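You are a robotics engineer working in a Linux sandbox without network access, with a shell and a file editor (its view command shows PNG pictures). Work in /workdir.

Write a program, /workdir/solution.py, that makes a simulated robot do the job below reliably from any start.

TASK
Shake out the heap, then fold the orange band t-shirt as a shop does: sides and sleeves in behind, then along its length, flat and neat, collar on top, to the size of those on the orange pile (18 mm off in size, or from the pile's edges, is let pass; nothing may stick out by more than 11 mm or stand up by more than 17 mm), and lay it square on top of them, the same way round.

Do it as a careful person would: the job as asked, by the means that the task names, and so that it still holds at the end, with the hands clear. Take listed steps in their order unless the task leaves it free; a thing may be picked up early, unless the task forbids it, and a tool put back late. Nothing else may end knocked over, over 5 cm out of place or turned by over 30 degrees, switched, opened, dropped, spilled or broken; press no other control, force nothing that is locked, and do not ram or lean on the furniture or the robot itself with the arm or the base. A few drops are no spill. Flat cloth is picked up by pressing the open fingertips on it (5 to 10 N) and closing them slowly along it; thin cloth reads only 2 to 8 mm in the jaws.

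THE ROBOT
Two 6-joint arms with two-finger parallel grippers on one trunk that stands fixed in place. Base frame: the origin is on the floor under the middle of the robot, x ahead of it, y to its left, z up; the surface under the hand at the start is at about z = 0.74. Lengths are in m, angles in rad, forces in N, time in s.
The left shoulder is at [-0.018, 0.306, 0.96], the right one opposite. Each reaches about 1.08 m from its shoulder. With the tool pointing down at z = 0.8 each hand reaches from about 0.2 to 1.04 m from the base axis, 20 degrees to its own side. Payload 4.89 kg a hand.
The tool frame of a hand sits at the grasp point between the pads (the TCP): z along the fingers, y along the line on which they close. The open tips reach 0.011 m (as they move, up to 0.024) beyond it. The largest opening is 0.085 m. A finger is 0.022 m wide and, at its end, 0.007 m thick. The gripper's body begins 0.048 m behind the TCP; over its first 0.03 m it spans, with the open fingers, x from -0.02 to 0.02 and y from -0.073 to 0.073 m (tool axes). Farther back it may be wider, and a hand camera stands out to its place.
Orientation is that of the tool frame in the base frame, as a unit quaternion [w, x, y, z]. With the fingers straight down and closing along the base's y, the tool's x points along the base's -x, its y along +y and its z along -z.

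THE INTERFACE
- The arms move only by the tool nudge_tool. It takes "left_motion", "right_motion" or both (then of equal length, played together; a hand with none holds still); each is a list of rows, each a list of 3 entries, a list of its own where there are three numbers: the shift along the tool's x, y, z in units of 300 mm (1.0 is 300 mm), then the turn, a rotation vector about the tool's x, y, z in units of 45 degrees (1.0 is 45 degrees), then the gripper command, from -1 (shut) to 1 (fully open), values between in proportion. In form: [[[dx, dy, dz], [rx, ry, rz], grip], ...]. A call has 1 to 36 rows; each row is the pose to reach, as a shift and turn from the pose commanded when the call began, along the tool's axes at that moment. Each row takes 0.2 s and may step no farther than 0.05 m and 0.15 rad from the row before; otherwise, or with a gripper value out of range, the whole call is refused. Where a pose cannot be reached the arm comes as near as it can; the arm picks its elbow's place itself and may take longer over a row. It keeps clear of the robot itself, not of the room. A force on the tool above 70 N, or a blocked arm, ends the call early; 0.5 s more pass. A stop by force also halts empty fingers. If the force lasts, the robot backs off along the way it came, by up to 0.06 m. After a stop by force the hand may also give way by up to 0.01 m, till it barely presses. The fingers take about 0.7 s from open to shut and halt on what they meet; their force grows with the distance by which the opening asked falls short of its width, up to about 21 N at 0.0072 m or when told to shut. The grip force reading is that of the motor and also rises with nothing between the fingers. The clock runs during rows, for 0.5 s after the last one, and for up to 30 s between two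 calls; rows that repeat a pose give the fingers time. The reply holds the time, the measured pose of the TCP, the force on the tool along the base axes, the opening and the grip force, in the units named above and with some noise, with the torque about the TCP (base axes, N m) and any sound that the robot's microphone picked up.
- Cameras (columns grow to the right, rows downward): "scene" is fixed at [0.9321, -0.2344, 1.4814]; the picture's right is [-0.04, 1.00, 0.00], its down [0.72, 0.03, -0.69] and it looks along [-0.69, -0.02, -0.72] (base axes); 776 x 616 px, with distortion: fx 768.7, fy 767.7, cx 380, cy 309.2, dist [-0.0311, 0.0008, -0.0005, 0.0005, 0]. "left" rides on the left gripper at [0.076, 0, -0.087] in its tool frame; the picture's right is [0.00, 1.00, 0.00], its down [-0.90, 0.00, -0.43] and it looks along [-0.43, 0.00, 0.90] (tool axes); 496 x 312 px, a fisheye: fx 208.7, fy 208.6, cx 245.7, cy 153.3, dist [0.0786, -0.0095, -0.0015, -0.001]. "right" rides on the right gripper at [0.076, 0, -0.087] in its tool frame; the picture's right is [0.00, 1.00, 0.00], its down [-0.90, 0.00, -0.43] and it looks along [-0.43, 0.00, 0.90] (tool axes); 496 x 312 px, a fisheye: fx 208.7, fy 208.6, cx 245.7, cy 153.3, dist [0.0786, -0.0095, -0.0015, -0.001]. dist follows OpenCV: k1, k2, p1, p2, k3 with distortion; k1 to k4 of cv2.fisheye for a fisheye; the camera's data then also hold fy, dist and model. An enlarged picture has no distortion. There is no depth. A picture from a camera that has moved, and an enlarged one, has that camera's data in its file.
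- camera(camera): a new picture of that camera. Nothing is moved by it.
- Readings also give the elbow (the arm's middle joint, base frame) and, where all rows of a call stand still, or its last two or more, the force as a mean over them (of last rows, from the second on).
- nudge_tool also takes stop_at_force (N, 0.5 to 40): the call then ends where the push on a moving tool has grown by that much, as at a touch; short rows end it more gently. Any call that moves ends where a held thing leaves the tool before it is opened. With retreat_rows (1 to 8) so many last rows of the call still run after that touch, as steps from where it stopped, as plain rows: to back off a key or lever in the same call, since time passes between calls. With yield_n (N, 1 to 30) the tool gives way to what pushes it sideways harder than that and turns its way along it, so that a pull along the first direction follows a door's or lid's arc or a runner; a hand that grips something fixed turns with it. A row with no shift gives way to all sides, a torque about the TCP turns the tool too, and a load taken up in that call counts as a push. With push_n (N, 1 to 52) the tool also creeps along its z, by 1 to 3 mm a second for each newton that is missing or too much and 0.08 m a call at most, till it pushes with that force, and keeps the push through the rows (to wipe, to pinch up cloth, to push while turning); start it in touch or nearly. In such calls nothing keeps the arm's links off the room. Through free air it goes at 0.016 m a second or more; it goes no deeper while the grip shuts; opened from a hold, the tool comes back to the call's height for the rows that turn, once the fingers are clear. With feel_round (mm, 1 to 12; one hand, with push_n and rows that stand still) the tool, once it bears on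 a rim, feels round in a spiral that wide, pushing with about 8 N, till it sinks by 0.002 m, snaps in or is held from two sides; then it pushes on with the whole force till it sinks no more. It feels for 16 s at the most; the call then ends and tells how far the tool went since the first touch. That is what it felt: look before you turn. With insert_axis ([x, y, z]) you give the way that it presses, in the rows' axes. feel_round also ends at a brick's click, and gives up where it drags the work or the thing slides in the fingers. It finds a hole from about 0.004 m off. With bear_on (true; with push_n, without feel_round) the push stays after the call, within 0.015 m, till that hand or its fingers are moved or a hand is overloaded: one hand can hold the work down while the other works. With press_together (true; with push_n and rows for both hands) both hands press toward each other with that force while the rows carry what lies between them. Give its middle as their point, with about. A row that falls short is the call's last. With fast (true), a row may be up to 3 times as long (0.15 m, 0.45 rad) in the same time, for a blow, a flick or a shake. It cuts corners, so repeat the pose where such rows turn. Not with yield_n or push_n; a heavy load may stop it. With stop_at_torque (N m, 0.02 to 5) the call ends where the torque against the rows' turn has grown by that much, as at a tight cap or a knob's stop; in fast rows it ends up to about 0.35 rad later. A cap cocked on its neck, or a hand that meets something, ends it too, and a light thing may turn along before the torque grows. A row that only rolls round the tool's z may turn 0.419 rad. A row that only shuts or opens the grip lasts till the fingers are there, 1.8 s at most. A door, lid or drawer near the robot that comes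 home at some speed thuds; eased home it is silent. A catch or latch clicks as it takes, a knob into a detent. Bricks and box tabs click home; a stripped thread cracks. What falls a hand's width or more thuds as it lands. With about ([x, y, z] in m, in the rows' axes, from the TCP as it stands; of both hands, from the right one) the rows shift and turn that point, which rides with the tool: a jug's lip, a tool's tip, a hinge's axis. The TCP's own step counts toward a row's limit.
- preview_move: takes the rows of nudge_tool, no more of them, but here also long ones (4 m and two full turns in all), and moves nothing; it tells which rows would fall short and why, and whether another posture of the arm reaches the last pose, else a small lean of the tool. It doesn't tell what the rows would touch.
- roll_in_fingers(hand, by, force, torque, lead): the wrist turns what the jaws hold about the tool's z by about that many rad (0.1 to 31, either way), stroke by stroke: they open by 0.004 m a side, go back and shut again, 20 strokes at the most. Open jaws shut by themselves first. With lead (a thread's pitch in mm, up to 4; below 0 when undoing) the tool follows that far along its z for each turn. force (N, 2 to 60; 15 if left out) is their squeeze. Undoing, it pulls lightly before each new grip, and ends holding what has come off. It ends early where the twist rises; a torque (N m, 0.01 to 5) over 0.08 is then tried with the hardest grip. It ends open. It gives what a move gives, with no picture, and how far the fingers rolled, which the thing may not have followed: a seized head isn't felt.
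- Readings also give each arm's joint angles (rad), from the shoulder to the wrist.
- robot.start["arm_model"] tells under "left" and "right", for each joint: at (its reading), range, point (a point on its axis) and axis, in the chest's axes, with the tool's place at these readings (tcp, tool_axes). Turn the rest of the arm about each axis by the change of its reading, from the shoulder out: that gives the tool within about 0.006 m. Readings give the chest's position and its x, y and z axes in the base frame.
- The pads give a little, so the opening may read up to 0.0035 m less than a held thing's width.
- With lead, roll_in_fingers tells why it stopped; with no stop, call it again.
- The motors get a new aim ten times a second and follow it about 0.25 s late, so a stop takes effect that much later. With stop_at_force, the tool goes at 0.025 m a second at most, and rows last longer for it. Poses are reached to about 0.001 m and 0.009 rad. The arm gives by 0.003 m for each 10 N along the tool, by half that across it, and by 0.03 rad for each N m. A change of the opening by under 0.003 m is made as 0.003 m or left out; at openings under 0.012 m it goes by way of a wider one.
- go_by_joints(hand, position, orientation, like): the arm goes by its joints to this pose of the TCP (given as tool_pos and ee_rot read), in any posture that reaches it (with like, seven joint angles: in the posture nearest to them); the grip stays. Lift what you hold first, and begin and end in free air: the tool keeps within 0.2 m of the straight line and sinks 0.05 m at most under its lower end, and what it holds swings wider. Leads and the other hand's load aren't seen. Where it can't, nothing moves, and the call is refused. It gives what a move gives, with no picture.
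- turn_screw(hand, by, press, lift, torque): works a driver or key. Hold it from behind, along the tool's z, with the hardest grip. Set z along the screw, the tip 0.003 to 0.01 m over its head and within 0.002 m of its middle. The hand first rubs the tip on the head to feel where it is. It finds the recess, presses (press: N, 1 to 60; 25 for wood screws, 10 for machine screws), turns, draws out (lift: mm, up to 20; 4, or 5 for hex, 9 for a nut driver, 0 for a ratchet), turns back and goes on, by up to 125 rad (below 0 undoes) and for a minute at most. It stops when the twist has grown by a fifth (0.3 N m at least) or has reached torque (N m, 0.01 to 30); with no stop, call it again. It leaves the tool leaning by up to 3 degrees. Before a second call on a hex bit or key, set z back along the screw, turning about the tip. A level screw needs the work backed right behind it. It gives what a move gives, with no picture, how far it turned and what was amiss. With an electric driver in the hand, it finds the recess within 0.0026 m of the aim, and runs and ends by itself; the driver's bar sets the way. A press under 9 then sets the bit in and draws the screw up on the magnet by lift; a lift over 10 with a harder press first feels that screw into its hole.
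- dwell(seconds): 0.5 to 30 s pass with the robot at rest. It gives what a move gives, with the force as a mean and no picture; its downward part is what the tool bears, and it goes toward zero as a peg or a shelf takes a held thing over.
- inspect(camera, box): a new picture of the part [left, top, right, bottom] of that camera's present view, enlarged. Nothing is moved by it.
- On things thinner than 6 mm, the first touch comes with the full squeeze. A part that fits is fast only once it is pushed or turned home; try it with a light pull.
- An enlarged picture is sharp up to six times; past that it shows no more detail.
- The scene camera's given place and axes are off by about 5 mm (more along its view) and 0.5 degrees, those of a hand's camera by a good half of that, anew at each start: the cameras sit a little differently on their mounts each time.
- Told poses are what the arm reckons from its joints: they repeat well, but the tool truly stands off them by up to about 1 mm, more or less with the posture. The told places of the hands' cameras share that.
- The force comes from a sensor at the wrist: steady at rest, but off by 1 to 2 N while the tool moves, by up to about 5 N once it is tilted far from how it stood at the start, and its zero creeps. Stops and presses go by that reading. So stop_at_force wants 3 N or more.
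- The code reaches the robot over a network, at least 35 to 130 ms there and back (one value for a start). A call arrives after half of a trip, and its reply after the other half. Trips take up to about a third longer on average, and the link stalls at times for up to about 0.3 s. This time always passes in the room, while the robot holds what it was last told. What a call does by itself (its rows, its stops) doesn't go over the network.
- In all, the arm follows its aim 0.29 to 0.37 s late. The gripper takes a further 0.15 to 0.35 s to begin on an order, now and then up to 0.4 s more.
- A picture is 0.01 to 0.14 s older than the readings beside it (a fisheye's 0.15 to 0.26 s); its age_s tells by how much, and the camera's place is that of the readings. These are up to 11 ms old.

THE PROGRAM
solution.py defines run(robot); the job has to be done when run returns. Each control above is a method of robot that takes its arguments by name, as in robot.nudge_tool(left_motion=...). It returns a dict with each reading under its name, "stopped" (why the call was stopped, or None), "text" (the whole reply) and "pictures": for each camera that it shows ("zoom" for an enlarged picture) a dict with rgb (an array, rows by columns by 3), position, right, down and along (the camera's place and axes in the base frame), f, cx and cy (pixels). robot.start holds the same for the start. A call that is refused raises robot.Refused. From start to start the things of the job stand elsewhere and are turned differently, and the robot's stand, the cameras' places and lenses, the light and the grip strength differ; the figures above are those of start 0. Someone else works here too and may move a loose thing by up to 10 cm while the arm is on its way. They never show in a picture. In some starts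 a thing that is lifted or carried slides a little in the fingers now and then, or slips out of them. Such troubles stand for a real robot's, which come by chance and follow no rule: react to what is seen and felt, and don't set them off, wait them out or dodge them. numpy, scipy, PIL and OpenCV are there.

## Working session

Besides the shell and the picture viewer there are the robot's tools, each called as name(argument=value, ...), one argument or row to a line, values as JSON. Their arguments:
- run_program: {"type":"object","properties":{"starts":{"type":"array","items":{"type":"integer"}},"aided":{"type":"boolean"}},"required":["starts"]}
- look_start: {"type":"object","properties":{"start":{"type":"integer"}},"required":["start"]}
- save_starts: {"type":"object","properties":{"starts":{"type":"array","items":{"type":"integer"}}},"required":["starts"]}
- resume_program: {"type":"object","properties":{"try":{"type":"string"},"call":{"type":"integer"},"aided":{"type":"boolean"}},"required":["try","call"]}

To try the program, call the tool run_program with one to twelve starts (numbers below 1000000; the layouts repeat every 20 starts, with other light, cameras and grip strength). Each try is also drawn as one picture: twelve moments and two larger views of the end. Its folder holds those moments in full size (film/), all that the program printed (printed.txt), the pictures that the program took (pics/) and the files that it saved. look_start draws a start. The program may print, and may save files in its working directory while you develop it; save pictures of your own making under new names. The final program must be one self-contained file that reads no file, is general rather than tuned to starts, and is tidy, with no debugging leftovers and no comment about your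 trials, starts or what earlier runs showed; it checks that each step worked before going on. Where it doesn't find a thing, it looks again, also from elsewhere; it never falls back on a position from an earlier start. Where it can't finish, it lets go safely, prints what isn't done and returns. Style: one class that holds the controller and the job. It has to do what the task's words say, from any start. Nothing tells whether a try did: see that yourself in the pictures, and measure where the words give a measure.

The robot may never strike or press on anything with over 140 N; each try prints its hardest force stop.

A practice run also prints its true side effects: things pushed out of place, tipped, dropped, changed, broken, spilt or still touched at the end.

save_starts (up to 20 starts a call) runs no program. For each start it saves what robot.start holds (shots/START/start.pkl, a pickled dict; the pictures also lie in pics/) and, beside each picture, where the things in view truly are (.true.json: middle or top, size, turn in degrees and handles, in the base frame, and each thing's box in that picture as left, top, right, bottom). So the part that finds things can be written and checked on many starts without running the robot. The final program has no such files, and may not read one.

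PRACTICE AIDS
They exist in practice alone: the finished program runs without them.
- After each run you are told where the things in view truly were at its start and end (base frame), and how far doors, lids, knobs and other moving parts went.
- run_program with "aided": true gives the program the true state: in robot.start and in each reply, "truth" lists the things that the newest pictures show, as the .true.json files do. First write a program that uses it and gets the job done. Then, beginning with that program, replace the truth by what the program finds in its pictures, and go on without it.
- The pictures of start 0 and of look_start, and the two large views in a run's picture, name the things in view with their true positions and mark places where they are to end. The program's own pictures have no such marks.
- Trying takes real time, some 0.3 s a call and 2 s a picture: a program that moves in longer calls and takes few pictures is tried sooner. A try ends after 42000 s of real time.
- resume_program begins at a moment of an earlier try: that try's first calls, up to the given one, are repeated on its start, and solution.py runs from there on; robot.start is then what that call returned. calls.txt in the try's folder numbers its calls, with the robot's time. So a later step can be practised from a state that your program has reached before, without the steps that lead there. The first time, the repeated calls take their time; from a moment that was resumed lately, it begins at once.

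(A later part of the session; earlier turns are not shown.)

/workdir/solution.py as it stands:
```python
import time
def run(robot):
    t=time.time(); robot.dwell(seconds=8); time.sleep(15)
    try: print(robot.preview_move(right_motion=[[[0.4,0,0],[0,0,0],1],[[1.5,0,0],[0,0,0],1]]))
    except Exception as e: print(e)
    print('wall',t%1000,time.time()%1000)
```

```bash
cd /workdir; ls -la dev runs | head -100; cat dev/base.py
```

```text
dev:
total 17332
drwxr-xr-x 3 agent agent    4096 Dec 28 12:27 .
drwxr-xr-x 8 agent agent    4096 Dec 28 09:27 ..
drwxr-xr-x 2 agent agent    4096 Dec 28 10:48 __pycache__
-rw-r--r-- 1 agent agent 4633238 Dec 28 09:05 all_left.png
-rw-r--r-- 1 agent agent 4784881 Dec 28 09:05 all_right.png
-rw-r--r-- 1 agent agent 3701046 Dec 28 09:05 all_scene.png
-rw-r--r-- 1 agent agent   10017 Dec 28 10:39 base.py
-rw-r--r-- 1 agent agent    1085 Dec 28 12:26 data.py
-rw-r--r-- 1 agent agent     560 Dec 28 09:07 e1.py
-rw-r--r-- 1 agent agent     500 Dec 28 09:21 e2.py
-rw-r--r-- 1 agent agent    5290 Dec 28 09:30 e3.py
-rw-r--r-- 1 agent agent   16189 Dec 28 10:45 e4.py
-rw-r--r-- 1 agent agent    1844 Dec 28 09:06 geo.py
-rw-r--r-- 1 agent agent    2071 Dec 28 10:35 kin.py
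-rw-r--r-- 1 agent agent    1459 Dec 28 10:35 lay.py
-rwxr-xr-x 1 agent agent     101 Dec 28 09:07 mk.sh
-rw-r--r-- 1 agent agent    5338 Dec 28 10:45 mock0.py
-rw-r--r-- 1 agent agent 2704149 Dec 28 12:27 o.png
-rw-r--r-- 1 agent agent 1791395 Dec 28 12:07 o1.png
-rw-r--r-- 1 agent agent     999 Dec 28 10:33 sheet.py
-rw-r--r-- 1 agent agent     890 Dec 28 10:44 t1.py
-rw-r--r-- 1 agent agent     641 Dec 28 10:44 t2.py
-rw-r--r-- 1 agent agent     905 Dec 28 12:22 t3.py
-rw-r--r-- 1 agent agent    1109 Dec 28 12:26 t4.py
-rw-r--r-- 1 agent agent     694 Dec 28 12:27 t5.py
-rw-r--r-- 1 agent agent    1213 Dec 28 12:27 t6.py
-rw-r--r-- 1 agent agent     573 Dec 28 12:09 tile.py

runs:
total 148
drwxr-xr-x 37 agent agent 4096 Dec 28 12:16 .
drwxr-xr-x  8 agent agent 4096 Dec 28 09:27 ..
drwxr-xr-x  4 agent agent 4096 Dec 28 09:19 002_start0
drwxr-xr-x  4 agent agent 4096 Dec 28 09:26 003_start21
drwxr-xr-x  4 agent agent 4096 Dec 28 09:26 003_start22
drwxr-xr-x  4 agent agent 4096 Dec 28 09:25 003_start23
drwxr-xr-x  4 agent agent 4096 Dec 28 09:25 003_start24
drwxr-xr-x  4 agent agent 4096 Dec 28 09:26 003_start25
drwxr-xr-x  4 agent agent 4096 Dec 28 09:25 003_start26
drwxr-xr-x  4 agent agent 4096 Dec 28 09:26 003_start27
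drwxr-xr-x  4 agent agent 4096 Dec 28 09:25 003_start28
drwxr-xr-x  4 agent agent 4096 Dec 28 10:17 004_start100
drwxr-xr-x  4 agent agent 4096 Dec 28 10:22 004_start101
drwxr-xr-x  4 agent agent 4096 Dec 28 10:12 004_start102
drwxr-xr-x  4 agent agent 4096 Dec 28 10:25 004_start103
drwxr-xr-x  4 agent agent 4096 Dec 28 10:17 004_start104
drwxr-xr-x  4 agent agent 4096 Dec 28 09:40 004_start105
drwxr-xr-x  4 agent agent 4096 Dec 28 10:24 004_start106
drwxr-xr-x  4 agent agent 4096 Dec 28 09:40 004_start107
drwxr-xr-x  4 agent agent 4096 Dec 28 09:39 004_start108
drwxr-xr-x  4 agent agent 4096 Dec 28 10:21 004_start109
drwxr-xr-x  4 agent agent 4096 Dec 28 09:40 004_start110
drwxr-xr-x  4 agent agent 4096 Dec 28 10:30 004_start111
drwxr-xr-x  4 agent agent 4096 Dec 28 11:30 005_start200
drwxr-xr-x  4 agent agent 4096 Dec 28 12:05 005_start201
drwxr-xr-x  4 agent agent 4096 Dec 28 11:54 005_start202
drwxr-xr-x  4 agent agent 4096 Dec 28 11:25 005_start203
drwxr-xr-x  4 agent agent 4096 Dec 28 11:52 005_start204
drwxr-xr-x  4 agent agent 4096 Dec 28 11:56 005_start205
drwxr-xr-x  4 agent agent 4096 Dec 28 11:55 005_start206
drwxr-xr-x  4 agent agent 4096 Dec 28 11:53 005_start207
drwxr-xr-x  4 agent agent 4096 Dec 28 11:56 005_start208
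drwxr-xr-x  4 agent agent 4096 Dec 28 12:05 005_start209
drwxr-xr-x  4 agent agent 4096 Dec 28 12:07 005_start210
drwxr-xr-x  4 agent agent 4096 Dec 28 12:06 005_start211
drwxr-xr-x  3 agent agent 4096 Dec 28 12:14 006_start209
drwxr-xr-x  3 agent agent 4096 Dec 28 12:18 007_start209
import time, pickle, os, sys, json
import numpy as np, cv2
from scipy.spatial.transform import Rotation as Rot
sys.path.insert(0, '/workdir/dev')
from geo import project, grid, save
from kin import ik, RANGE, SIDE, clearance

HANDS = ('left', 'right')
DOWN = np.diag([-1.0, 1.0, -1.0])
TABLE = 0.74
X0, X1, Y0, Y1, RES = 0.15, 1.25, -1.0, 0.2, 0.002
GX, GY = np.meshgrid(np.arange(X0, X1, RES), np.arange(Y0, Y1, RES), indexing='ij')
def tool(yaw=0.0, lean=(0, 0, 0)):
    """fingers down, turned by yaw (deg) about base z, then leaned by a base-frame rotation vector (deg)"""
    return Rot.from_rotvec(np.radians(lean)).as_matrix() @ Rot.from_euler('z', yaw, degrees=True).as_matrix() @ DOWN
def unit(v): v = np.asarray(v, float); return v / (np.linalg.norm(v) + 1e-12)
def ang(v): return np.degrees(np.arctan2(v[1], v[0]))
def P3(p, z): return np.array([p[0], p[1], z], float)
def G(width): return float(np.clip(width / 0.0425 - 1, -1, 1))
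def disk(r): n = max(1, int(round(r / RES))); return cv2.getStructuringElement(cv2.MORPH_ELLIPSE, (2 * n + 1, 2 * n + 1))
def cell(p): return int(round((p[1] - Y0) / RES)), int(round((p[0] - X0) / RES))
def reach_ok(h, p, R, elbow=0.3):
    r = ik(h, p, R)
    return r is not None and r[0][2] > elbow and np.all(r[0] > RANGE[:, 0] + 0.03) and np.all(r[0] < RANGE[:, 1] - 0.03)
def ext(g):
    """how far the fingertips reach beyond the TCP at this grip command"""
    return 0.024 - 0.057 * (1 - np.sqrt(1 - ((max(g, -1) + 1) * 0.02125 - 0.005) ** 2 / 0.057 ** 2))
def tcp(xy, height, R, g):
    """TCP that puts the point between the tips over xy with the lowest finger corner at this height"""
    low = ((g + 1) * 0.02125 + 0.007) * abs(R[2, 1]) + 0.011 * abs(R[2, 0])
    return P3(xy, TABLE + height + low) - ext(g) * R[:, 2]
def tilt(toward, deg):
    """base-frame lean (deg) that points the fingers toward this level direction"""
    return deg * np.cross(P3(unit(toward[:2]), 0), [0, 0, 1])
def rot2(v, deg):
    c, s = np.cos(np.radians(deg)), np.sin(np.radians(deg)); return np.array([c * v[0] - s * v[1], s * v[0] + c * v[1]])
def wrap(a): return (a + 180) % 360 - 180
def posed(h, p, yaw):
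    """tool at this yaw, leaned outward as little as reach needs"""
    out = unit([p[0] - 0.06, p[1] - 0.42 * SIDE[h], 0]); axis = np.cross(out, [0, 0, 1])
    for a in range(0, 91, 3):
        R = tool(yaw, a * axis)
        if reach_ok(h, p, R): return R
    return tool(yaw, 45 * axis)
def near_yaw(yaw, to): return (yaw - to + 90) % 180 - 90 + to

class Base:
    def __init__(s, robot):
        s.r = robot; s.last = robot.start; s.t0 = time.time()
        s.grip = {h: (-1.0 if robot.start[h + '_finger_force'] > 8 else G(robot.start[h + '_grip_width'])) for h in HANDS}
        s.cmd = {h: (s.pos(h), s.rot(h)) for h in HANDS}; s.things = []
        s.n = 0; s.f = open('log.txt', 'a'); s.truth = {}
        d = os.getcwd().split('start')[-1]; s.k = int(''.join(c for c in d.split('_')[0] if c.isdigit()) or 0)
        s.mount = (np.array([0.076, 0, -0.087]), np.array([[0, 1, 0], [-0.903, 0, -0.43], [-0.43, 0, 0.903]]))
    def log(s, *a): print(*a, file=s.f, flush=True)
    def pos(s, h): return np.array(s.last[h + '_tool_pos'], float)
    def rot(s, h):
        w, x, y, z = s.last[h + '_ee_rot']; return Rot.from_quat([x, y, z, w]).as_matrix()
    def yaw(s, h):
        q = s.last[h + '_joint angles']; return np.degrees(SIDE[h] * (q[6] - q[0]))
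    def width(s, h): return s.last[h + '_grip_width']
    def force(s, h): return np.array(s.last[h + '_wrist_force'])
    def note(s, rep, tag=''):
        if 'left_tool_pos' in rep: s.last = rep
        r = s.last; s.n += 1
        s.log(f"#{s.n} [{time.time()-s.t0:.0f}s] t={r['time']:.1f} {tag}", 'STOP' if rep.get('stopped') else '', ' | '.join(f"{h[0]} {np.round(r[h+'_tool_pos'],3).tolist()} F{r[h+'_wrist_force']} w{r[h+'_grip_width']}" for h in HANDS).replace(', ', ','))
        extra = [l for l in rep['text'].split('\n') if not l.startswith(('left_', 'right_', 'time', 'chest', 'taken')) and 'joints allow' not in l and 'its own' not in l]
        if any(extra): s.log('    !', str(extra)[:200])
        for t in rep.get('truth', []) or []:
            if 'folded' in t['name'] and 0.765 < t['centre'][2] < 0.78: s.pile_truth = t
            if 'band' in t['name']:
                s.truth = t
                if tag.startswith('pic'): s.log('    T', json.dumps({k: t[k] for k in ('own_corners', 'neck', 'lies_open', 'top_z') if k in t}).replace(', ', ','))
        return rep
    def rows(s, h, poses):
        p0, R0 = s.cmd[h]
        return [[(R0.T @ (np.asarray(p) - p0) / 0.3).tolist(), (Rot.from_matrix(R0.T @ R).as_rotvec() / (np.pi / 4)).tolist(), float(np.clip(g, -1, 1))] for p, R, g in poses]
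    def play(s, paths, tag='', **kw):
        n = max(len(p) for p in paths.values())
        paths = {h: list(p) + [p[-1]] * (n - len(p)) for h, p in paths.items()}
        for i in range(0, n, 36):
            rep = s.note(s.r.nudge_tool(**{h + '_motion': s.rows(h, p[i:i + 36]) for h, p in paths.items()}, **kw), f'{tag}({min(36, n - i)})')
            for h, p in paths.items():
                q, R, s.grip[h] = p[i:i + 36][-1]; dp = s.pos(h) - q; dr = Rot.from_matrix(R.T @ s.rot(h)).as_rotvec()
                loaded = np.linalg.norm(s.force(h)) > 3
                a = 1.0 if rep['stopped'] or kw.get('push_n') or np.linalg.norm(dp) > (0.02 if loaded else 0.005) or np.linalg.norm(dr) > 0.05 else 0.0 if loaded else 0.4
                s.cmd[h] = (q + a * dp, R @ Rot.from_rotvec(a * dr).as_matrix())
            if rep['stopped']: break
        return rep
    def plan(s, ways, step=0.045, turn=0.135, cur=None):
        """ways: {hand: [(p, R or None, g or None, step), ...]} equal length"""
        cur = cur or {h: (*s.cmd[h], s.grip[h]) for h in ways}; out = {h: [] for h in ways}
        for k in range(max(len(w) for w in ways.values())):
            nxt = {}; n = 1
            for h in ways:
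                w = tuple(ways[h][k]) if k < len(ways[h]) else (); w = w + (None,) * (4 - len(w))
                nxt[h] = (cur[h][0] if w[0] is None else np.asarray(w[0], float), cur[h][1] if w[1] is None else w[1], cur[h][2] if w[2] is None else w[2])
                n = max(n, np.linalg.norm(nxt[h][0] - cur[h][0]) / (w[3] or step), Rot.from_matrix(cur[h][1].T @ nxt[h][1]).magnitude() / turn)
            n = int(np.ceil(n))
            for h in ways:
                rv = Rot.from_matrix(cur[h][1].T @ nxt[h][1]).as_rotvec()
                for i in range(1, n + 1):
                    a = i / n
                    out[h].append((cur[h][0] + a * (nxt[h][0] - cur[h][0]), cur[h][1] @ Rot.from_rotvec(a * rv).as_matrix(), cur[h][2] + a * (nxt[h][2] - cur[h][2])))
            cur = nxt
        return out
    def go(s, left=None, right=None, step=0.045, turn=None, tag='go', **kw):
        ways = {h: (w if isinstance(w, list) else [w]) for h, w in (('left', left), ('right', right)) if w is not None}
        fast = step > 0.048 or any(len(w) > 3 and w[3] and w[3] > 0.048 for ws in ways.values() for w in ws)
        if fast: kw['fast'] = True
        return s.play(s.plan(ways, step, turn or (0.35 if fast else 0.135)), tag, **kw)
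    def pic(s, cam, box=None):
        rep = s.r.camera(camera=cam) if box is None else s.r.inspect(camera=cam, box=[int(v) for v in box])
        s.note(rep, 'pic ' + cam)
        return rep['pictures'][cam if box is None else 'zoom']
    def zoom(s, h, c, radius):
        """enlarged picture round the point c"""
        R = s.rot(h); ax = s.mount[1] @ R.T; pos = s.pos(h) + R @ s.mount[0]
        cam = dict(position=pos, right=ax[0], down=ax[1], along=ax[2], f=208.7, cx=246, cy=154, dist=[0.08, -0.01, 0, 0], model='fisheye')
        u, v = project(cam, c); half = np.clip(215 * np.arctan(radius / np.linalg.norm(c - pos)), 40, 190)
        u = np.clip(u, half, 495 - half); v = np.clip(v, 12, 299); hv = min(half, v, 311 - v)
        return s.pic(h, (u - half, v - hv, u + half, v + hv))
    def flat(s, pic, z=TABLE + 0.005):
        U = project(pic, np.stack([GX, GY, np.full_like(GX, z)], -1)).astype(np.float32)
        return cv2.remap(pic['rgb'], U[..., 0], U[..., 1], cv2.INTER_LINEAR)
    def orange(s, im):
        f = cv2.GaussianBlur(im.astype(np.float32), (0, 0), 0.7); r, g, b = f[..., 0], f[..., 1], f[..., 2]
        hue = (g - b) / np.maximum(r - b, 1); sat = (r - b) / np.maximum(r, 1)
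        lit = (r > 35) & (sat > 0.3) & (GX > 0.265) & (GY > -0.89) & (GY < 0.08)
        wood = min(np.percentile(hue[lit & (r < 250)], 80), 0.6)
        n, lab, st, _ = cv2.connectedComponentsWithStats(((r > 70) & (sat > 0.25) & (hue > wood - 0.1) & (hue < 0.8)).astype(np.uint8))
        table = np.zeros(lab.shape, np.uint8); cv2.fillConvexPoly(table, cv2.convexHull(cv2.findNonZero((lab == 1 + np.argmax(st[1:, 4])).astype(np.uint8))), 1)
        return ((r > 30) & (sat > 0.35) & (hue < wood - 0.125) & (hue > 0.1) & (table > 0) & (GX > 0.262) & (GY > -0.895) & (GY < 0.083)).astype(np.uint8)
    def blobs(s, m):
        m = cv2.morphologyEx(m, cv2.MORPH_CLOSE, disk(0.004))
        cs, _ = cv2.findContours(m, cv2.RETR_EXTERNAL, cv2.CHAIN_APPROX_NONE); m = np.zeros_like(m); cv2.drawContours(m, cs, -1, 1, -1)
        m = cv2.morphologyEx(m, cv2.MORPH_OPEN, disk(0.006))
        n, lab, st, _ = cv2.connectedComponentsWithStats(m)
        return [(lab == i).astype(np.uint8) for i in np.argsort(-st[:, 4]) if i and st[i, 4] * RES ** 2 > 0.004]
    def points(s, m): return np.stack([GX[m > 0], GY[m > 0]], -1)
    def dump(s, name, im, m=None, marks=()):
        im = im.copy()
        if m is not None: cv2.drawContours(im, cv2.findContours(m, cv2.RETR_EXTERNAL, cv2.CHAIN_APPROX_NONE)[0], -1, (0, 255, 0), 1)
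        for p in marks: cv2.circle(im, cell(p), 5, (0, 0, 255), 2)
        for i, p in enumerate(s.truth.get('own_corners', []) + ([s.truth['neck']] if 'neck' in s.truth else [])): cv2.putText(im, 'HhSsN'[i], tuple(np.add(cell(p), (-5, 5)).tolist()), 0, 0.5, (255, 255, 255), 2)
        save(f'v_{name}.png', im)
```

```bash
cd /workdir; cat dev/e4.py; cat dev/mk.sh; cat dev/mock0.py
```

```text
from scipy.spatial import cKDTree
HALF = np.array([(0.172, 0), (0.175, 0.275), (0.212, 0.256), (0.271, 0.343), (0.15, 0.425), (0.056, 0.47), (0.03, 0.455)])
SHAPE = np.vstack([HALF, HALF[::-1] * [-1, 1]])
def densify(poly, step=0.004):
    return np.vstack([np.linspace(a, b, max(2, int(np.linalg.norm(b - a) / step)), endpoint=False) for a, b in zip(poly, np.roll(poly, -1, 0))])
NEUTRAL = {'left': -45, 'right': 5}
class Exp(Base):
    pile = None
    def survey(s, name, c=(0.6, -0.24), radius=0.40, z=1.28, pre=None, plane=0.004):
        p = np.array([min(c[0] + 0.06, 0.66), c[1], z]); pre = pre or {}
        paths = {}
        for h, goal in (('right', (p, posed('right', p, 0), 1)), ('left', ((0.45, 0.2, 1.0), tool(-30), 1))):
            head = list(pre.get(h, [])); cur = head[-1] if head else (*s.cmd[h], s.grip[h])
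            way = ([(cur[0] + [0, 0, 0.06], None, None, 0.06)] if cur[0][2] < 0.86 else []) + [goal]
            paths[h] = head + s.plan({h: way}, 0.12, 0.35, {h: cur})[h]
        s.play(paths, 'view', fast=True)
        s.last_pic = s.zoom('right', P3(c, TABLE), radius)
        im = s.flat(s.last_pic, TABLE + plane); m = s.orange(im)
        if s.pile is None:
            s.pile = min(s.blobs(m)[:2], key=lambda b: s.points(b)[:, 1].mean())
        if not name.startswith('p'): m[cv2.dilate(s.pile, disk(0.016)) > 0] = 0
        s.im, s.m = im, s.blobs(m)[0]; s.name = name
        s.dump(name, im, s.m); s.log('    ==', name, 'area', round(s.m.sum() * RES ** 2, 4))
        c = cv2.findContours(s.m, cv2.RETR_EXTERNAL, cv2.CHAIN_APPROX_NONE)[0][0][:, 0]
        s.rim = np.stack([X0 + c[:, 1] * RES, Y0 + c[:, 0] * RES], -1); s.pts = s.points(s.m)
        if name != '0':
            lo, hi = s.pts.min(0), s.pts.max(0); k = np.where(hi - lo > 0.27, 2, 1); rad = max((hi - lo) / k) / 2 + 0.04
            for i in range(k[0]):
                for j in range(k[1]): s.zoom('right', P3(lo + (hi - lo) * (np.array([i, j]) + 0.5) / k, TABLE), rad)
    def tip_at(s, q, r=0.03):
        near = s.pts[np.linalg.norm(s.pts - q, axis=1) < 0.06]
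        e = s.rim[np.argmin(np.linalg.norm(s.rim - q, axis=1))]; out = unit(e - near.mean(0))
        c = s.rim[np.linalg.norm(s.rim - e, axis=1) < r]; e = c[np.argmax(c @ out)]
        return e, unit(e - s.pts[np.linalg.norm(s.pts - e, axis=1) < 0.05].mean(0))
    def pinch(s, grabs, bite=0.035, thick=0.004, anchor=1, lean=4, w=None):
        """grabs {hand: (edge point, outward, yaw)} -> closing rows (not played), grip points"""
        w = w or bite + 0.016; g0 = G(w); ways = {}; Rs = {}
        for h, (e, n, yaw) in grabs.items():
            q = e + (w / 2 - bite) * n
            Rs[h] = R = Rot.from_rotvec(np.radians(tilt(-n, lean))).as_matrix() @ posed(h, P3(q, 0.78), yaw)
            ways[h] = [(tcp(q, 0.075, R, g0), R, g0), (tcp(q, 0.025, R, g0), R, g0, 0.06), (tcp(q, thick - 0.002, R, g0), R, g0, 0.02)]
        s.dump(s.name, s.im, s.m, [g[0] for g in grabs.values()])
        s.go(**ways, step=0.11, tag='down')
        rows, at = {}, {}
        for h, (e, n, yaw) in grabs.items():
            R = Rs[h]; F = s.force(h)[2]; z = thick - 0.002 + np.clip((F - 7) / 3300, -0.003, 0.01) - (0.001 if F < 2 else 0)
            q0 = e + (w / 2 - bite) * n; rows[h] = []; N = 4
            for i in range(N + 3):
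                f = np.clip(i / N, 0, 1); fg = np.clip((i + 1) / N, 0, 1); q = q0 - anchor * f * (w / 2 - 0.004) * n
                rows[h].append((tcp(q, z + 0.0007 * f + 0.0003 * max(0, i - N), R, g0 + f * (-1 - g0)), R, g0 + fg * (-1 - g0)))
            at[h] = q
        s.slack = (1 - anchor) * (w / 2 - 0.004)
        return rows, at
    def then(s, rows, ways, step, turn=0.35):
        more = s.plan(ways, step, turn, {h: rows[h][-1] for h in ways}); return {h: rows[h] + more[h] for h in rows}
    def opening(s, hands, w=0.045, wipe=None, height=None):
        out = {}
        for h in hands:
            p, R = s.cmd[h]; q = p + ext(-1) * R[:, 2]; z = q[2] - TABLE - 0.007 * abs(R[2, 1]) - 0.011 * abs(R[2, 0]); rows = []
            for i in range(4):
                g = -1 + (G(w) + 1) * np.clip((i - 0.5) / 2, 0, 1); rows.append((tcp(q[:2], z + 0.0005 * (i + 1), R, g), R, G(w)))
            if wipe is not None:
                for f in (0.33, 0.66, 1): rows.append((tcp(q[:2] + f * wipe[h], z + 0.002, R, G(w)), R, G(w)))
            rows.append((rows[-1][0] + [0, 0, 0.03], R, G(w))); out[h] = rows
        return out
    def held(s, hands): return all(s.width(h) > 0.002 for h in hands)
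    def one(s, e, n, top, end):
        h = 'right'; yaw = near_yaw(ang(n) - 90, 5)
        rows, at = s.pinch({h: (e, n, yaw)}, thick=0.008); R = posed(h, top, yaw)
        way = [(rows[h][-1][0] + [0, 0, 0.03], None, -1, 0.04), (P3(0.5 * (e + top[:2]), 1.1), tool(yaw)), (top, R)]
        way += [(top + [0, 0.05, -0.04], R, -1, 0.14), (top + [0, -0.05, 0.0], R, -1, 0.14)] * 2 + [(top, R)]
        s.play(s.then(rows, {h: way}, 0.11), 'lift', fast=True)
        if s.held([h]):
            mid = 0.35 * top + 0.65 * P3(end, 0.79); mid[2] = 0.93
            s.go(right=[(mid, posed(h, mid, yaw)), (P3(end, 0.785), posed(h, P3(end, 0.785), yaw), -1, 0.07)], step=0.09, tag='lay')
        return s.opening([h])
    def two(s, A, B, kind):
        (a, na), (b, nb) = A, B
        goal = {'far': 90, 'near': 90, 'swap': 160}[kind]; th0 = goal + wrap(ang(a - b) - goal); turn = goal - th0
        ya, yb = near_yaw(ang(na) - 90, NEUTRAL['left'] - 20 - turn / 2), near_yaw(ang(nb) - 90, NEUTRAL['right'] + 20 - turn / 2)
        rows, at = s.pinch({'left': (a, na, ya), 'right': (b, nb, yb)}, bite=0.03, thick=0.005)
        a, b = at['left'], at['right']; d = np.linalg.norm(a - b); c0 = (a + b) / 2
        def pose(c, z, dist, f=1.0, lean=0, more=0):
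            c = (1 - f) * c0 + f * np.asarray(c); u = rot2([dist / 2, 0], th0 + f * turn + more); out = {}
            for h, q, yaw in (('left', c + u, ya), ('right', c - u, yb)):
                R = tool(yaw + f * turn, tilt([1, 0], lean)) if lean else posed(h, P3(q, z + 0.02), yaw + f * turn + more)
                out[h] = (P3(q, z) - 0.024 * R[:, 2], R, -1)
            return out
        ways = lambda ws: {h: [w[h] for w in ws] for h in HANDS}
        top = {'far': (0.42, -0.23), 'near': (0.72, -0.2), 'swap': (0.55, -0.27)}[kind]
        s.play(s.then(rows, ways([pose(top, 0.78, d, 0), pose(top, 0.98, d, 0.35), pose(top, 1.12, d, 0.7), pose(top, 1.23, d)]), 0.1), 'lift2', fast=True)
        if s.held(HANDS):
            s.go(**ways([pose(top, 1.23, d + 0.2)]), step=0.01, stop_at_force=3, tag='stretch')
            d2 = np.linalg.norm(np.subtract(*[s.pos(h) + 0.024 * s.rot(h)[:, 2] for h in HANDS])); s.log('    dist', round(d, 3), round(d2, 3)); d = d2 - 0.004
        if kind == 'far':
            ws = [pose((0.5, -0.23), 1.21, d), pose((0.4, -0.23), 1.23, d), pose((0.32, -0.23), 1.18, d), pose((0.55, -0.23), 0.95, d), pose((0.79, -0.23), 0.755, d)]
        elif kind == 'near':
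            ws = [pose((0.8, -0.2), 1.24, d), pose((0.87, -0.2), 1.21, d), pose((0.62, -0.2), 0.98, d), pose((0.45, -0.2), 0.82, d, lean=6), pose((0.37, -0.2), 0.753, d, lean=10)]
        else: ws = [pose((0.55, -0.22), 0.98, d, more=10), pose((0.55, -0.05), 0.755, d, more=20)]
        s.go(**ways(ws), step=0.07, tag='lay2')
        return s.opening(HANDS, wipe={h: np.array([-0.03, 0]) for h in HANDS} if kind == 'near' else None)
    def feasible(s, a, b):
        pa, pb = P3(a, 0.77), P3(b, 0.77); Ra, Rb = posed('left', pa, -45), posed('right', pb, 5)
        return Ra[2, 2] < -0.95 and Rb[2, 2] < -0.95 and clearance(pa, Ra, pb, Rb) > 0.03 and abs(wrap(ang(a - b) - 95)) < 112
    def hem_grabs(s, a, b):
        (a, na), (b, nb) = s.tip_at(a, 0.02), s.tip_at(b, 0.02); u = unit(a - b); n = rot2(u, 90)
        if n @ (a - s.pts.mean(0)) < 0: n = -n
        out = []
        for e, o, t in ((a, na, -u), (b, nb, u)):
            if o @ unit(n - t) > 0.85:
                c = s.rim[(np.abs((s.rim - e) @ t - 0.018) < 0.006) & (np.linalg.norm(s.rim - e, axis=1) < 0.05)]
                out.append((c[np.argmax(c @ n)] - 0.005 * t if len(c) else e, n))
            else: out.append((e, o))
        return out
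    def unfold(s):
        pre = None; last = None
        for it in range(8):
            if s.last['time'] > 100: break
            if it == 0: s.survey('0', (0.5, -0.45), 0.4, 1.2)
            else: s.survey(str(it), pre=pre)
            K = np.array(s.truth['own_corners'])[:, :2]
            if last == 'near' and s.truth['lies_open'] > 0.8 and K[1, 1] > K[0, 1]: return True
            ex = [np.linalg.norm(s.rim - k, axis=1).min() < 0.014 and np.sort(np.linalg.norm(K - k, axis=1))[1] > 0.045 for k in K]
            s.log('    exposed', [int(e) for e in ex]); last = None
            if it and ex[0] and ex[1] and np.linalg.norm(K[0] - K[1]) > 0.15:
                A, B = s.hem_grabs(K[1], K[0])
                if s.feasible(A[0], B[0]): pre = s.two(A, B, 'near'); last = 'near'; continue
                if s.feasible(B[0], A[0]): pre = s.two(B, A, 'swap'); continue
            for i, j in ((2, 3), (0, 3), (1, 2), (0, 2), (1, 3)):
                if it and ex[i] and ex[j] and np.linalg.norm(K[i] - K[j]) > 0.18 and (i, j) != getattr(s, 'prev', None):
                    A, B = s.tip_at(K[i]), s.tip_at(K[j])
                    if A[0][1] < B[0][1]: A, B = B, A
                    if not s.feasible(A[0], B[0]): A, B = B, A
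                    if s.feasible(A[0], B[0]): pre = s.two(A, B, 'far'); last = 'far'; s.prev = (i, j); break
            if last: continue
            c = [i for i in (2, 3, 0, 1) if ex[i] and (it == 0 or np.linalg.norm(K[i] - [0.76, -0.55]) > 0.12)]
            e, n = s.tip_at(K[c[0]] if c else s.rim[np.argmax(np.linalg.norm(s.rim - [0.76, -0.55], axis=1))])
            pre = s.one(e, n, np.array([0.55, -0.02, 1.37]), np.array([0.76, -0.55])); s.prev = None
        return False
    def fit(s):
        K = np.array(s.truth['own_corners'])[:, :2]; o = (K[0] + K[1]) / 2; th = ang(np.array(s.truth['neck'][:2]) - o); T = densify(SHAPE); tree = cKDTree(s.rim)
        for _ in range(25):
            v = rot2([1, 0], th); u = rot2(v, 90); W = o + T[:, :1] * u + T[:, 1:] * v
            dd, i = tree.query(W); wt = 1 / (1 + (dd / 0.006) ** 2); c = np.average(W, 0, wt); r = s.rim[i] - W; a = W - c
            dth = np.degrees(np.sum(wt * (a[:, 0] * r[:, 1] - a[:, 1] * r[:, 0])) / np.sum(wt * (a ** 2).sum(1)))
            o = c + rot2(o - c, dth) + np.average(r, 0, wt); th += dth
        s.o, s.v, s.u = o, rot2([1, 0], th), rot2([0, 1], th); s.log('    fit', np.round(o, 3), round(th, 1), np.round(np.percentile(dd, [50, 90, 100]), 4))
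    def W(s, a, b): return s.o + a * s.u + b * s.v
    def L(s, P): return np.stack([(P - s.o) @ s.u, (P - s.o) @ s.v], -1)
    def peek(s, hands):
        for h in hands: s.pic(h, (196, 150, 296, 250))
    def arc(s, rows, at, yaws, n, line, extra, peak, end_h, end_lean, N):
        """turn the held points over the fold line {p.n = line}; n points from the fold to the held edge"""
        for h in rows:
            r = at[h] @ n - line; r2 = r - s.slack + extra[h]
            for f in np.linspace(0, 1, N + 1)[1:]:
                t = np.pi * f; rr = r + (r2 - r) * f; q = at[h] + (rr * np.cos(t) - r) * n
                R = Rot.from_rotvec(np.radians(tilt(n, end_lean * min(1, 1.5 * f)))).as_matrix() @ posed(h, P3(q, 0.78 + peak * rr * np.sin(t)), yaws[h])
                rows[h].append((tcp(q, 0.004 + (end_h[h] - 0.004) * f + peak * rr * np.sin(t), R, -1), R, -1))
        return rows
    def side(s, sg, name):
        c = s.cfg; n = sg * s.u; loc = s.L(s.rim); loc[:, 0] *= sg
        band = loc[(np.abs(loc[:, 1] - 0.022) < 0.008) & (loc[:, 0] > 0)]; hem = s.W(sg * band[:, 0].max(), 0.018)
        e, out = s.tip_at(s.W(sg * 0.271, 0.343), 0.025)
        yaws = {'left': near_yaw(ang(n) - 90, 0), 'right': near_yaw(ang(n) - 90, 180)}
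        if yaws['right'] > 130: yaws['right'] -= 180
        rows, at = s.pinch({'left': (hem, n, yaws['left']), 'right': (e, n, yaws['right'])}, bite=c['bite'], anchor=c['anchor'], lean=c['lean'])
        s.play(rows, 'close'); s.peek(HANDS)
        rows = s.arc({h: [] for h in HANDS}, at, yaws, n, s.o @ n + 0.1075, {h: c['extra'] for h in HANDS}, 0.8, {'left': 0.012, 'right': 0.016}, c['end_lean'], 11)
        s.play(rows, 'side', fast=True); s.peek(HANDS)
        s.survey(name, (0.58, -0.2), 0.3, 1.25, pre=s.opening(HANDS, 0.035, wipe={h: -0.04 * n for h in HANDS} if c['wipe'] else None), plane=0.008)
        loc = s.L(s.rim); s.log('    edge', [round(float((sg * loc[np.abs(loc[:, 1] - b) < 0.01, 0]).max(initial=-1)), 3) for b in (0.02, 0.1, 0.2, 0.3, 0.4)])
    def length(s):
        c = s.cfg; loc = s.L(s.rim); n = -s.v; grabs = {}; yaws = {'left': near_yaw(ang(n) - 90, -90), 'right': near_yaw(ang(n) - 90, 90)}
        low = loc[np.abs(loc[:, 1] - 0.03) < 0.01, 0]
        for h, a in (('left', low.max() - 0.018), ('right', low.min() + 0.018)):
            grabs[h] = (s.W(a, loc[np.abs(loc[:, 0] - a) < 0.008, 1].min()), n, yaws[h])
        top = loc[:, 1].max(); hem = np.mean([s.L(g[0])[1] for g in grabs.values()])
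        rows, at = s.pinch(grabs, bite=c['bite'] + 0.005, thick=0.008, anchor=c['anchor'], lean=c['lean'] * 1.5)
        s.play(rows, 'close'); s.peek(HANDS)
        rows = s.arc({h: [] for h in HANDS}, at, yaws, n, s.W(0, (top + hem) / 2) @ n, {h: -0.012 for h in HANDS}, 0.75, {h: 0.022 for h in HANDS}, c['end_lean'] * 0.0, 14)
        s.play(rows, 'length', fast=True); s.peek(HANDS)
        s.survey('L', (0.68, -0.2), 0.2, 1.15, pre=s.opening(HANDS, 0.035, wipe={h: -0.03 * n for h in HANDS} if c['wipe'] else None), plane=0.014)
        s.oblique((0.7, -0.2, 0.75))
    def oblique(s, c, d=(1, -0.3)):
        h = 'right'; d = unit(d); p = np.array(c) + P3(-0.18 * d, 0.17); s.go(right=(p, tool(0, tilt(d, 42))), step=0.12); s.zoom(h, np.array(c), 0.2)
    def transfer(s):
        c = s.cfg; loc = s.L(s.rim); h = 'right'; n = s.v
        mid = (np.percentile(loc[:, 0], 3) + np.percentile(loc[:, 0], 97)) / 2; far = loc[np.abs(loc[:, 0] - mid) < 0.01, 1].max(); near = loc[np.abs(loc[:, 0] - mid) < 0.05, 1].min()
        yaw = near_yaw(ang(n) - 90, 90); bite = c['tbite']
        rows, at = s.pinch({h: (s.W(mid, far), n, yaw)}, bite=bite, thick=c['tthick'], anchor=c['anchor'], lean=c['tlean'])
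        s.play(rows, 'close'); s.peek([h]); r = s.L(at[h])[1] - near - s.slack
        t = s.pile_truth; pv = rot2([1, 0], t['yaw'] + 90); fold = np.array(t['centre'][:2]) - 0.122 * pv; yaw2 = yaw - 180 + ang(pv) - ang(n)
        way = [(tcp(at[h] - r * (1 - np.cos(a)) * n, 0.01 + r * np.sin(a), posed(h, P3(at[h], 1.0), yaw), -1), tool(yaw)) for a in (0.3, 0.7, 1.1, 1.45)]
        way += [(tcp(at[h] - r * n, r + 0.09, tool(yaw), -1), tool(yaw))]
        way += [(tcp(fold + (at[h] - r * n - fold) * (1 - f), r + 0.09, tool(0), -1), tool(yaw + f * (yaw2 - yaw))) for f in (0.33, 0.66, 1.0)]
        s.go(right=way, left=[((0.45, -0.1, 0.95), tool(-90, tilt([0, -1], 50)))], step=0.06, turn=0.3, tag='carry'); s.zoom('left', P3(fold, 0.92), 0.22)
        way = []
        for f in (0.0, 0.25, 0.5, 0.75, 1.0):
            R = tool(yaw2, tilt(-pv, c['place_lean'] * f)); way.append((tcp(fold + (r - 0.004) * (f + 0.12 * np.sin(np.pi * f)) * pv - 0.01 * (1 - f) * pv, 0.041 + 0.012 + (r - 0.005) * (1 - f), R, -1), R))
        s.go(right=way, step=0.03, tag='place'); s.zoom('left', P3(t['centre'], 0.8), 0.2)
        s.survey('p', t['centre'][:2], 0.2, 1.15, pre=s.opening([h], 0.04, wipe={h: 0.05 * pv}), plane=0.055)
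        s.oblique(np.array(t['centre']) + [0, 0, 0.02], (-0.5, -1))
    def run(s):
        k = s.k % 100
        s.cfg = dict(bite=(0.025, 0.034)[k % 2], anchor=(1, 1, 0)[k % 3], lean=(4, 7)[k // 2 % 2], extra=-0.006, end_lean=(0, 30)[k // 6 % 2], wipe=k % 4 != 3,
                     tbite=(0.04, 0.055)[k // 3 % 2], tthick=0.006, tlean=(8, 14)[k % 2], place_lean=(45, 20)[k // 2 % 2])
        s.log('cfg', s.cfg)
        if not s.unfold(): return
        s.survey('F', (0.58, -0.2), 0.32, 1.25); s.fit()
        s.side(-1, 'R'); s.side(1, 'Lf'); s.length(); s.transfer()

def run(robot):
    Exp(robot).run()
#!/bin/bash
cd /workdir; cat dev/base.py "$@" > solution.py; python3 -m py_compile solution.py; date
import sys, os, pickle, numpy as np, cv2, importlib.util
from scipy.spatial.transform import Rotation as Rot
sys.path.insert(0,'/workdir/dev')
from geo import *; from kin import *
class Refused(Exception): pass
HALF=np.array([(0.172,0),(0.175,0.275),(0.212,0.256),(0.271,0.343),(0.15,0.425),(0.056,0.47),(0.03,0.455)]); SH=np.vstack([HALF,HALF[::-1]*[-1,1]])
def flat(o,th,fl=1,poly=SH):
    v=np.array([np.cos(np.radians(th)),np.sin(np.radians(th))]); u=fl*np.array([-v[1],v[0]]); W=lambda p:list(np.array(o)+p[0]*u+p[1]*v)
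    return [W(p) for p in poly],[W(p)+[0.74] for p in ((-.172,0),(.172,0),(.271,.343),(-.271,.343))],W((0,.455))+[.74]
STATES=[([(0.41,-0.26),(0.49,-0.43),(0.62,-0.39),(0.56,-0.24)],[[.5,-.3,.7],[.52,-.33,.7],[.49,-.43,.7],[.5,-.35,.7]],[.5,-.3,.7]),
 ([(0.76,-0.55),(0.55,-0.2),(0.6,-0.06),(0.75,-0.2)],[[.6,-.3,.7],[.65,-.2,.7],[.76,-.55,.7],[.6,-.06,.7]],[.5,-.3,.7]),
 flat((0.45,-0.23),0,-1),flat((0.54,-0.05),-90,1),flat((0.345,-0.2),2),flat((0.345,-0.2),2),
 flat((0.345,-0.2),2,1,np.stack([np.maximum(SH[:,0],-.107),SH[:,1]],1)),flat((0.345,-0.2),2,1,np.stack([np.clip(SH[:,0],-.107,.107),SH[:,1]],1)),
 flat((0.345,-0.2),2,1,np.stack([np.clip(SH[:,0],-.107,.107),np.maximum(SH[:,1],.228)],1))]
class Mock:
    Refused=Refused
    def __init__(s,i):
        s.start=pickle.load(open(f'/workdir/shots/{i}/start.pkl','rb')); s.i=i; s.t=0; s.st={}; s.shape=-1
        for h in SIDE:
            w,x,y,z=s.start[h+'_ee_rot']; s.st[h]=[np.array(s.start[h+'_tool_pos']),Rot.from_quat([x,y,z,w]).as_matrix(),1.0]
    def rep(s,text=''):
        r=dict(time=s.t,stopped=None,text=text,pictures={})
        for h,(p,R,g) in s.st.items():
            x,y,z,w=Rot.from_matrix(R).as_quat(); q=ik(h,p,R); q=list(q[0]) if q else [0]*6
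            r.update({h+'_tool_pos':list(p),h+'_ee_rot':[w,x,y,z],h+'_wrist_force':[0,0,0],h+'_grip_width':round(max(0.005,(g+1)*0.0425),4),h+'_finger_force':0,h+'_joint angles':q[:2]+[0]+q[2:]})
        return r
    def nudge_tool(s,left_motion=None,right_motion=None,fast=False,**kw):
        txt=''; tr={}
        for h,m in (('left',left_motion),('right',right_motion)):
            if m is None: continue
            assert 1<=len(m)<=36; p0,R0,_=s.st[h]; pp,RR=p0,R0
            for i,(d,r,g) in enumerate(m):
                p=p0+R0@np.array(d)*0.3; R=R0@Rot.from_rotvec(np.array(r)*np.pi/4).as_matrix(); k=3 if fast else 1
                assert np.linalg.norm(p-pp)<=0.05*k and Rot.from_matrix(RR.T@R).magnitude()<=0.15*k and -1<=g<=1,(h,i)
                q=ik(h,p,R)
                if q is None or np.any(q[0]<RANGE[:,0]) or np.any(q[0]>RANGE[:,1]): txt+=f'{h} row {i} out of reach {np.round(p,2)} {None if q is None else np.round(q[0],2)}\n'
                pp,RR=p,R
            if kw.get('stop_at_force'): p=p0+0.1*(p-p0)
            s.st[h]=[p,R,g]; n=len(m); tr[h]=[(p0+R0@np.array(d)*0.3,R0@Rot.from_rotvec(np.array(r)*np.pi/4).as_matrix()) for d,r,g in m]
        if len(tr)==2: assert len(tr['left'])==len(tr['right'])
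        cl=[clearance(*(tr['left'][i] if 'left' in tr else s.st['left'][:2]),*(tr['right'][i] if 'right' in tr else s.st['right'][:2])) for i in range(n)]
        if min(cl)<0.03 and not kw.get('stop_at_force'): txt+=f'reach: clearance {min(cl):.3f} row {np.argmin(cl)}'
        s.t+=n*0.2+0.6
        return s.rep(txt.strip())
    def tex(s):
        im=np.full((550,600,3),(210,165,105),np.uint8); c=lambda P:np.array([[(y+1)/0.002,(x-0.15)/0.002] for x,y in P],np.int32)
        cv2.fillPoly(im,[c([(0.33,-0.75),(0.57,-0.75),(0.57,-0.54),(0.33,-0.54)])],(190,90,45))
        cv2.fillPoly(im,[c(STATES[min(s.shape,len(STATES)-1)][0])],(190,90,45)); return im
    def inspect(s,camera,box):
        assert 0<=box[0]<box[2]<=496 and 0<=box[1]<box[3]<=312,box
        if camera=='right' and s.st[camera][0][2]>1.1 and s.t!=getattr(s,'tl',-1): s.shape+=1; s.tl=s.t
        p,R,_=s.st[camera]; ax=np.array([[0,1,0],[-0.903,0,-0.43],[-0.43,0,0.903]])@R.T; pos=p+R@[0.076,0,-0.087]
        u,v=(box[0]+box[2])/2-246,(box[1]+box[3])/2-154; r=np.hypot(u,v)+1e-9; t=r/212
        al=np.array([np.sin(t)*u/r,np.sin(t)*v/r,np.cos(t)])@ax; ri=np.cross(ax[1],al); ri/=np.linalg.norm(ri); dn=np.cross(al,ri)
        f=248/np.tan(max(box[2]-box[0],box[3]-box[1])/2/210); U,V=np.meshgrid(np.arange(496.)-248,np.arange(496.)-248)
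        D=U[...,None]/f*ri+V[...,None]/f*dn+al; P=pos+D*((0.745-pos[2])/D[...,2])[...,None]
        rgb=cv2.remap(s.tex(),((P[...,1]+1)/0.002).astype('f4'),((P[...,0]-0.15)/0.002).astype('f4'),1)
        st=STATES[min(s.shape,len(STATES)-1)]
        r=s.rep(); r['truth']=[dict(name='band',own_corners=st[1],neck=st[2],lies_open=0.9),dict(name='folded',centre=[0.45,-0.645,0.771],yaw=-90+(s.i-10)*2)]; r['pictures']['zoom']=dict(rgb=rgb,position=pos,right=ri,down=dn,along=al,f=f,cx=248,cy=248); return r
    def camera(s,camera):
        r=s.rep(); r['pictures'][camera]=s.start['pictures'][camera]; return r
for k in map(int,sys.argv[1:]):
    d=f'/tmp/mock/m_start{k}'; os.system(f'rm -rf {d}; mkdir -p {d}'); os.chdir(d)
    sp=importlib.util.spec_from_file_location('sol','/workdir/solution.py'); m=importlib.util.module_from_spec(sp); sp.loader.exec_module(m)
    r=Mock(k%20); m.run(r); L=open('log.txt').readlines(); print(k,'t',round(r.t,1),[' '.join(L[i-1].split()[:4])+l[5:130] for i,l in enumerate(L) if 'reach' in l])
```

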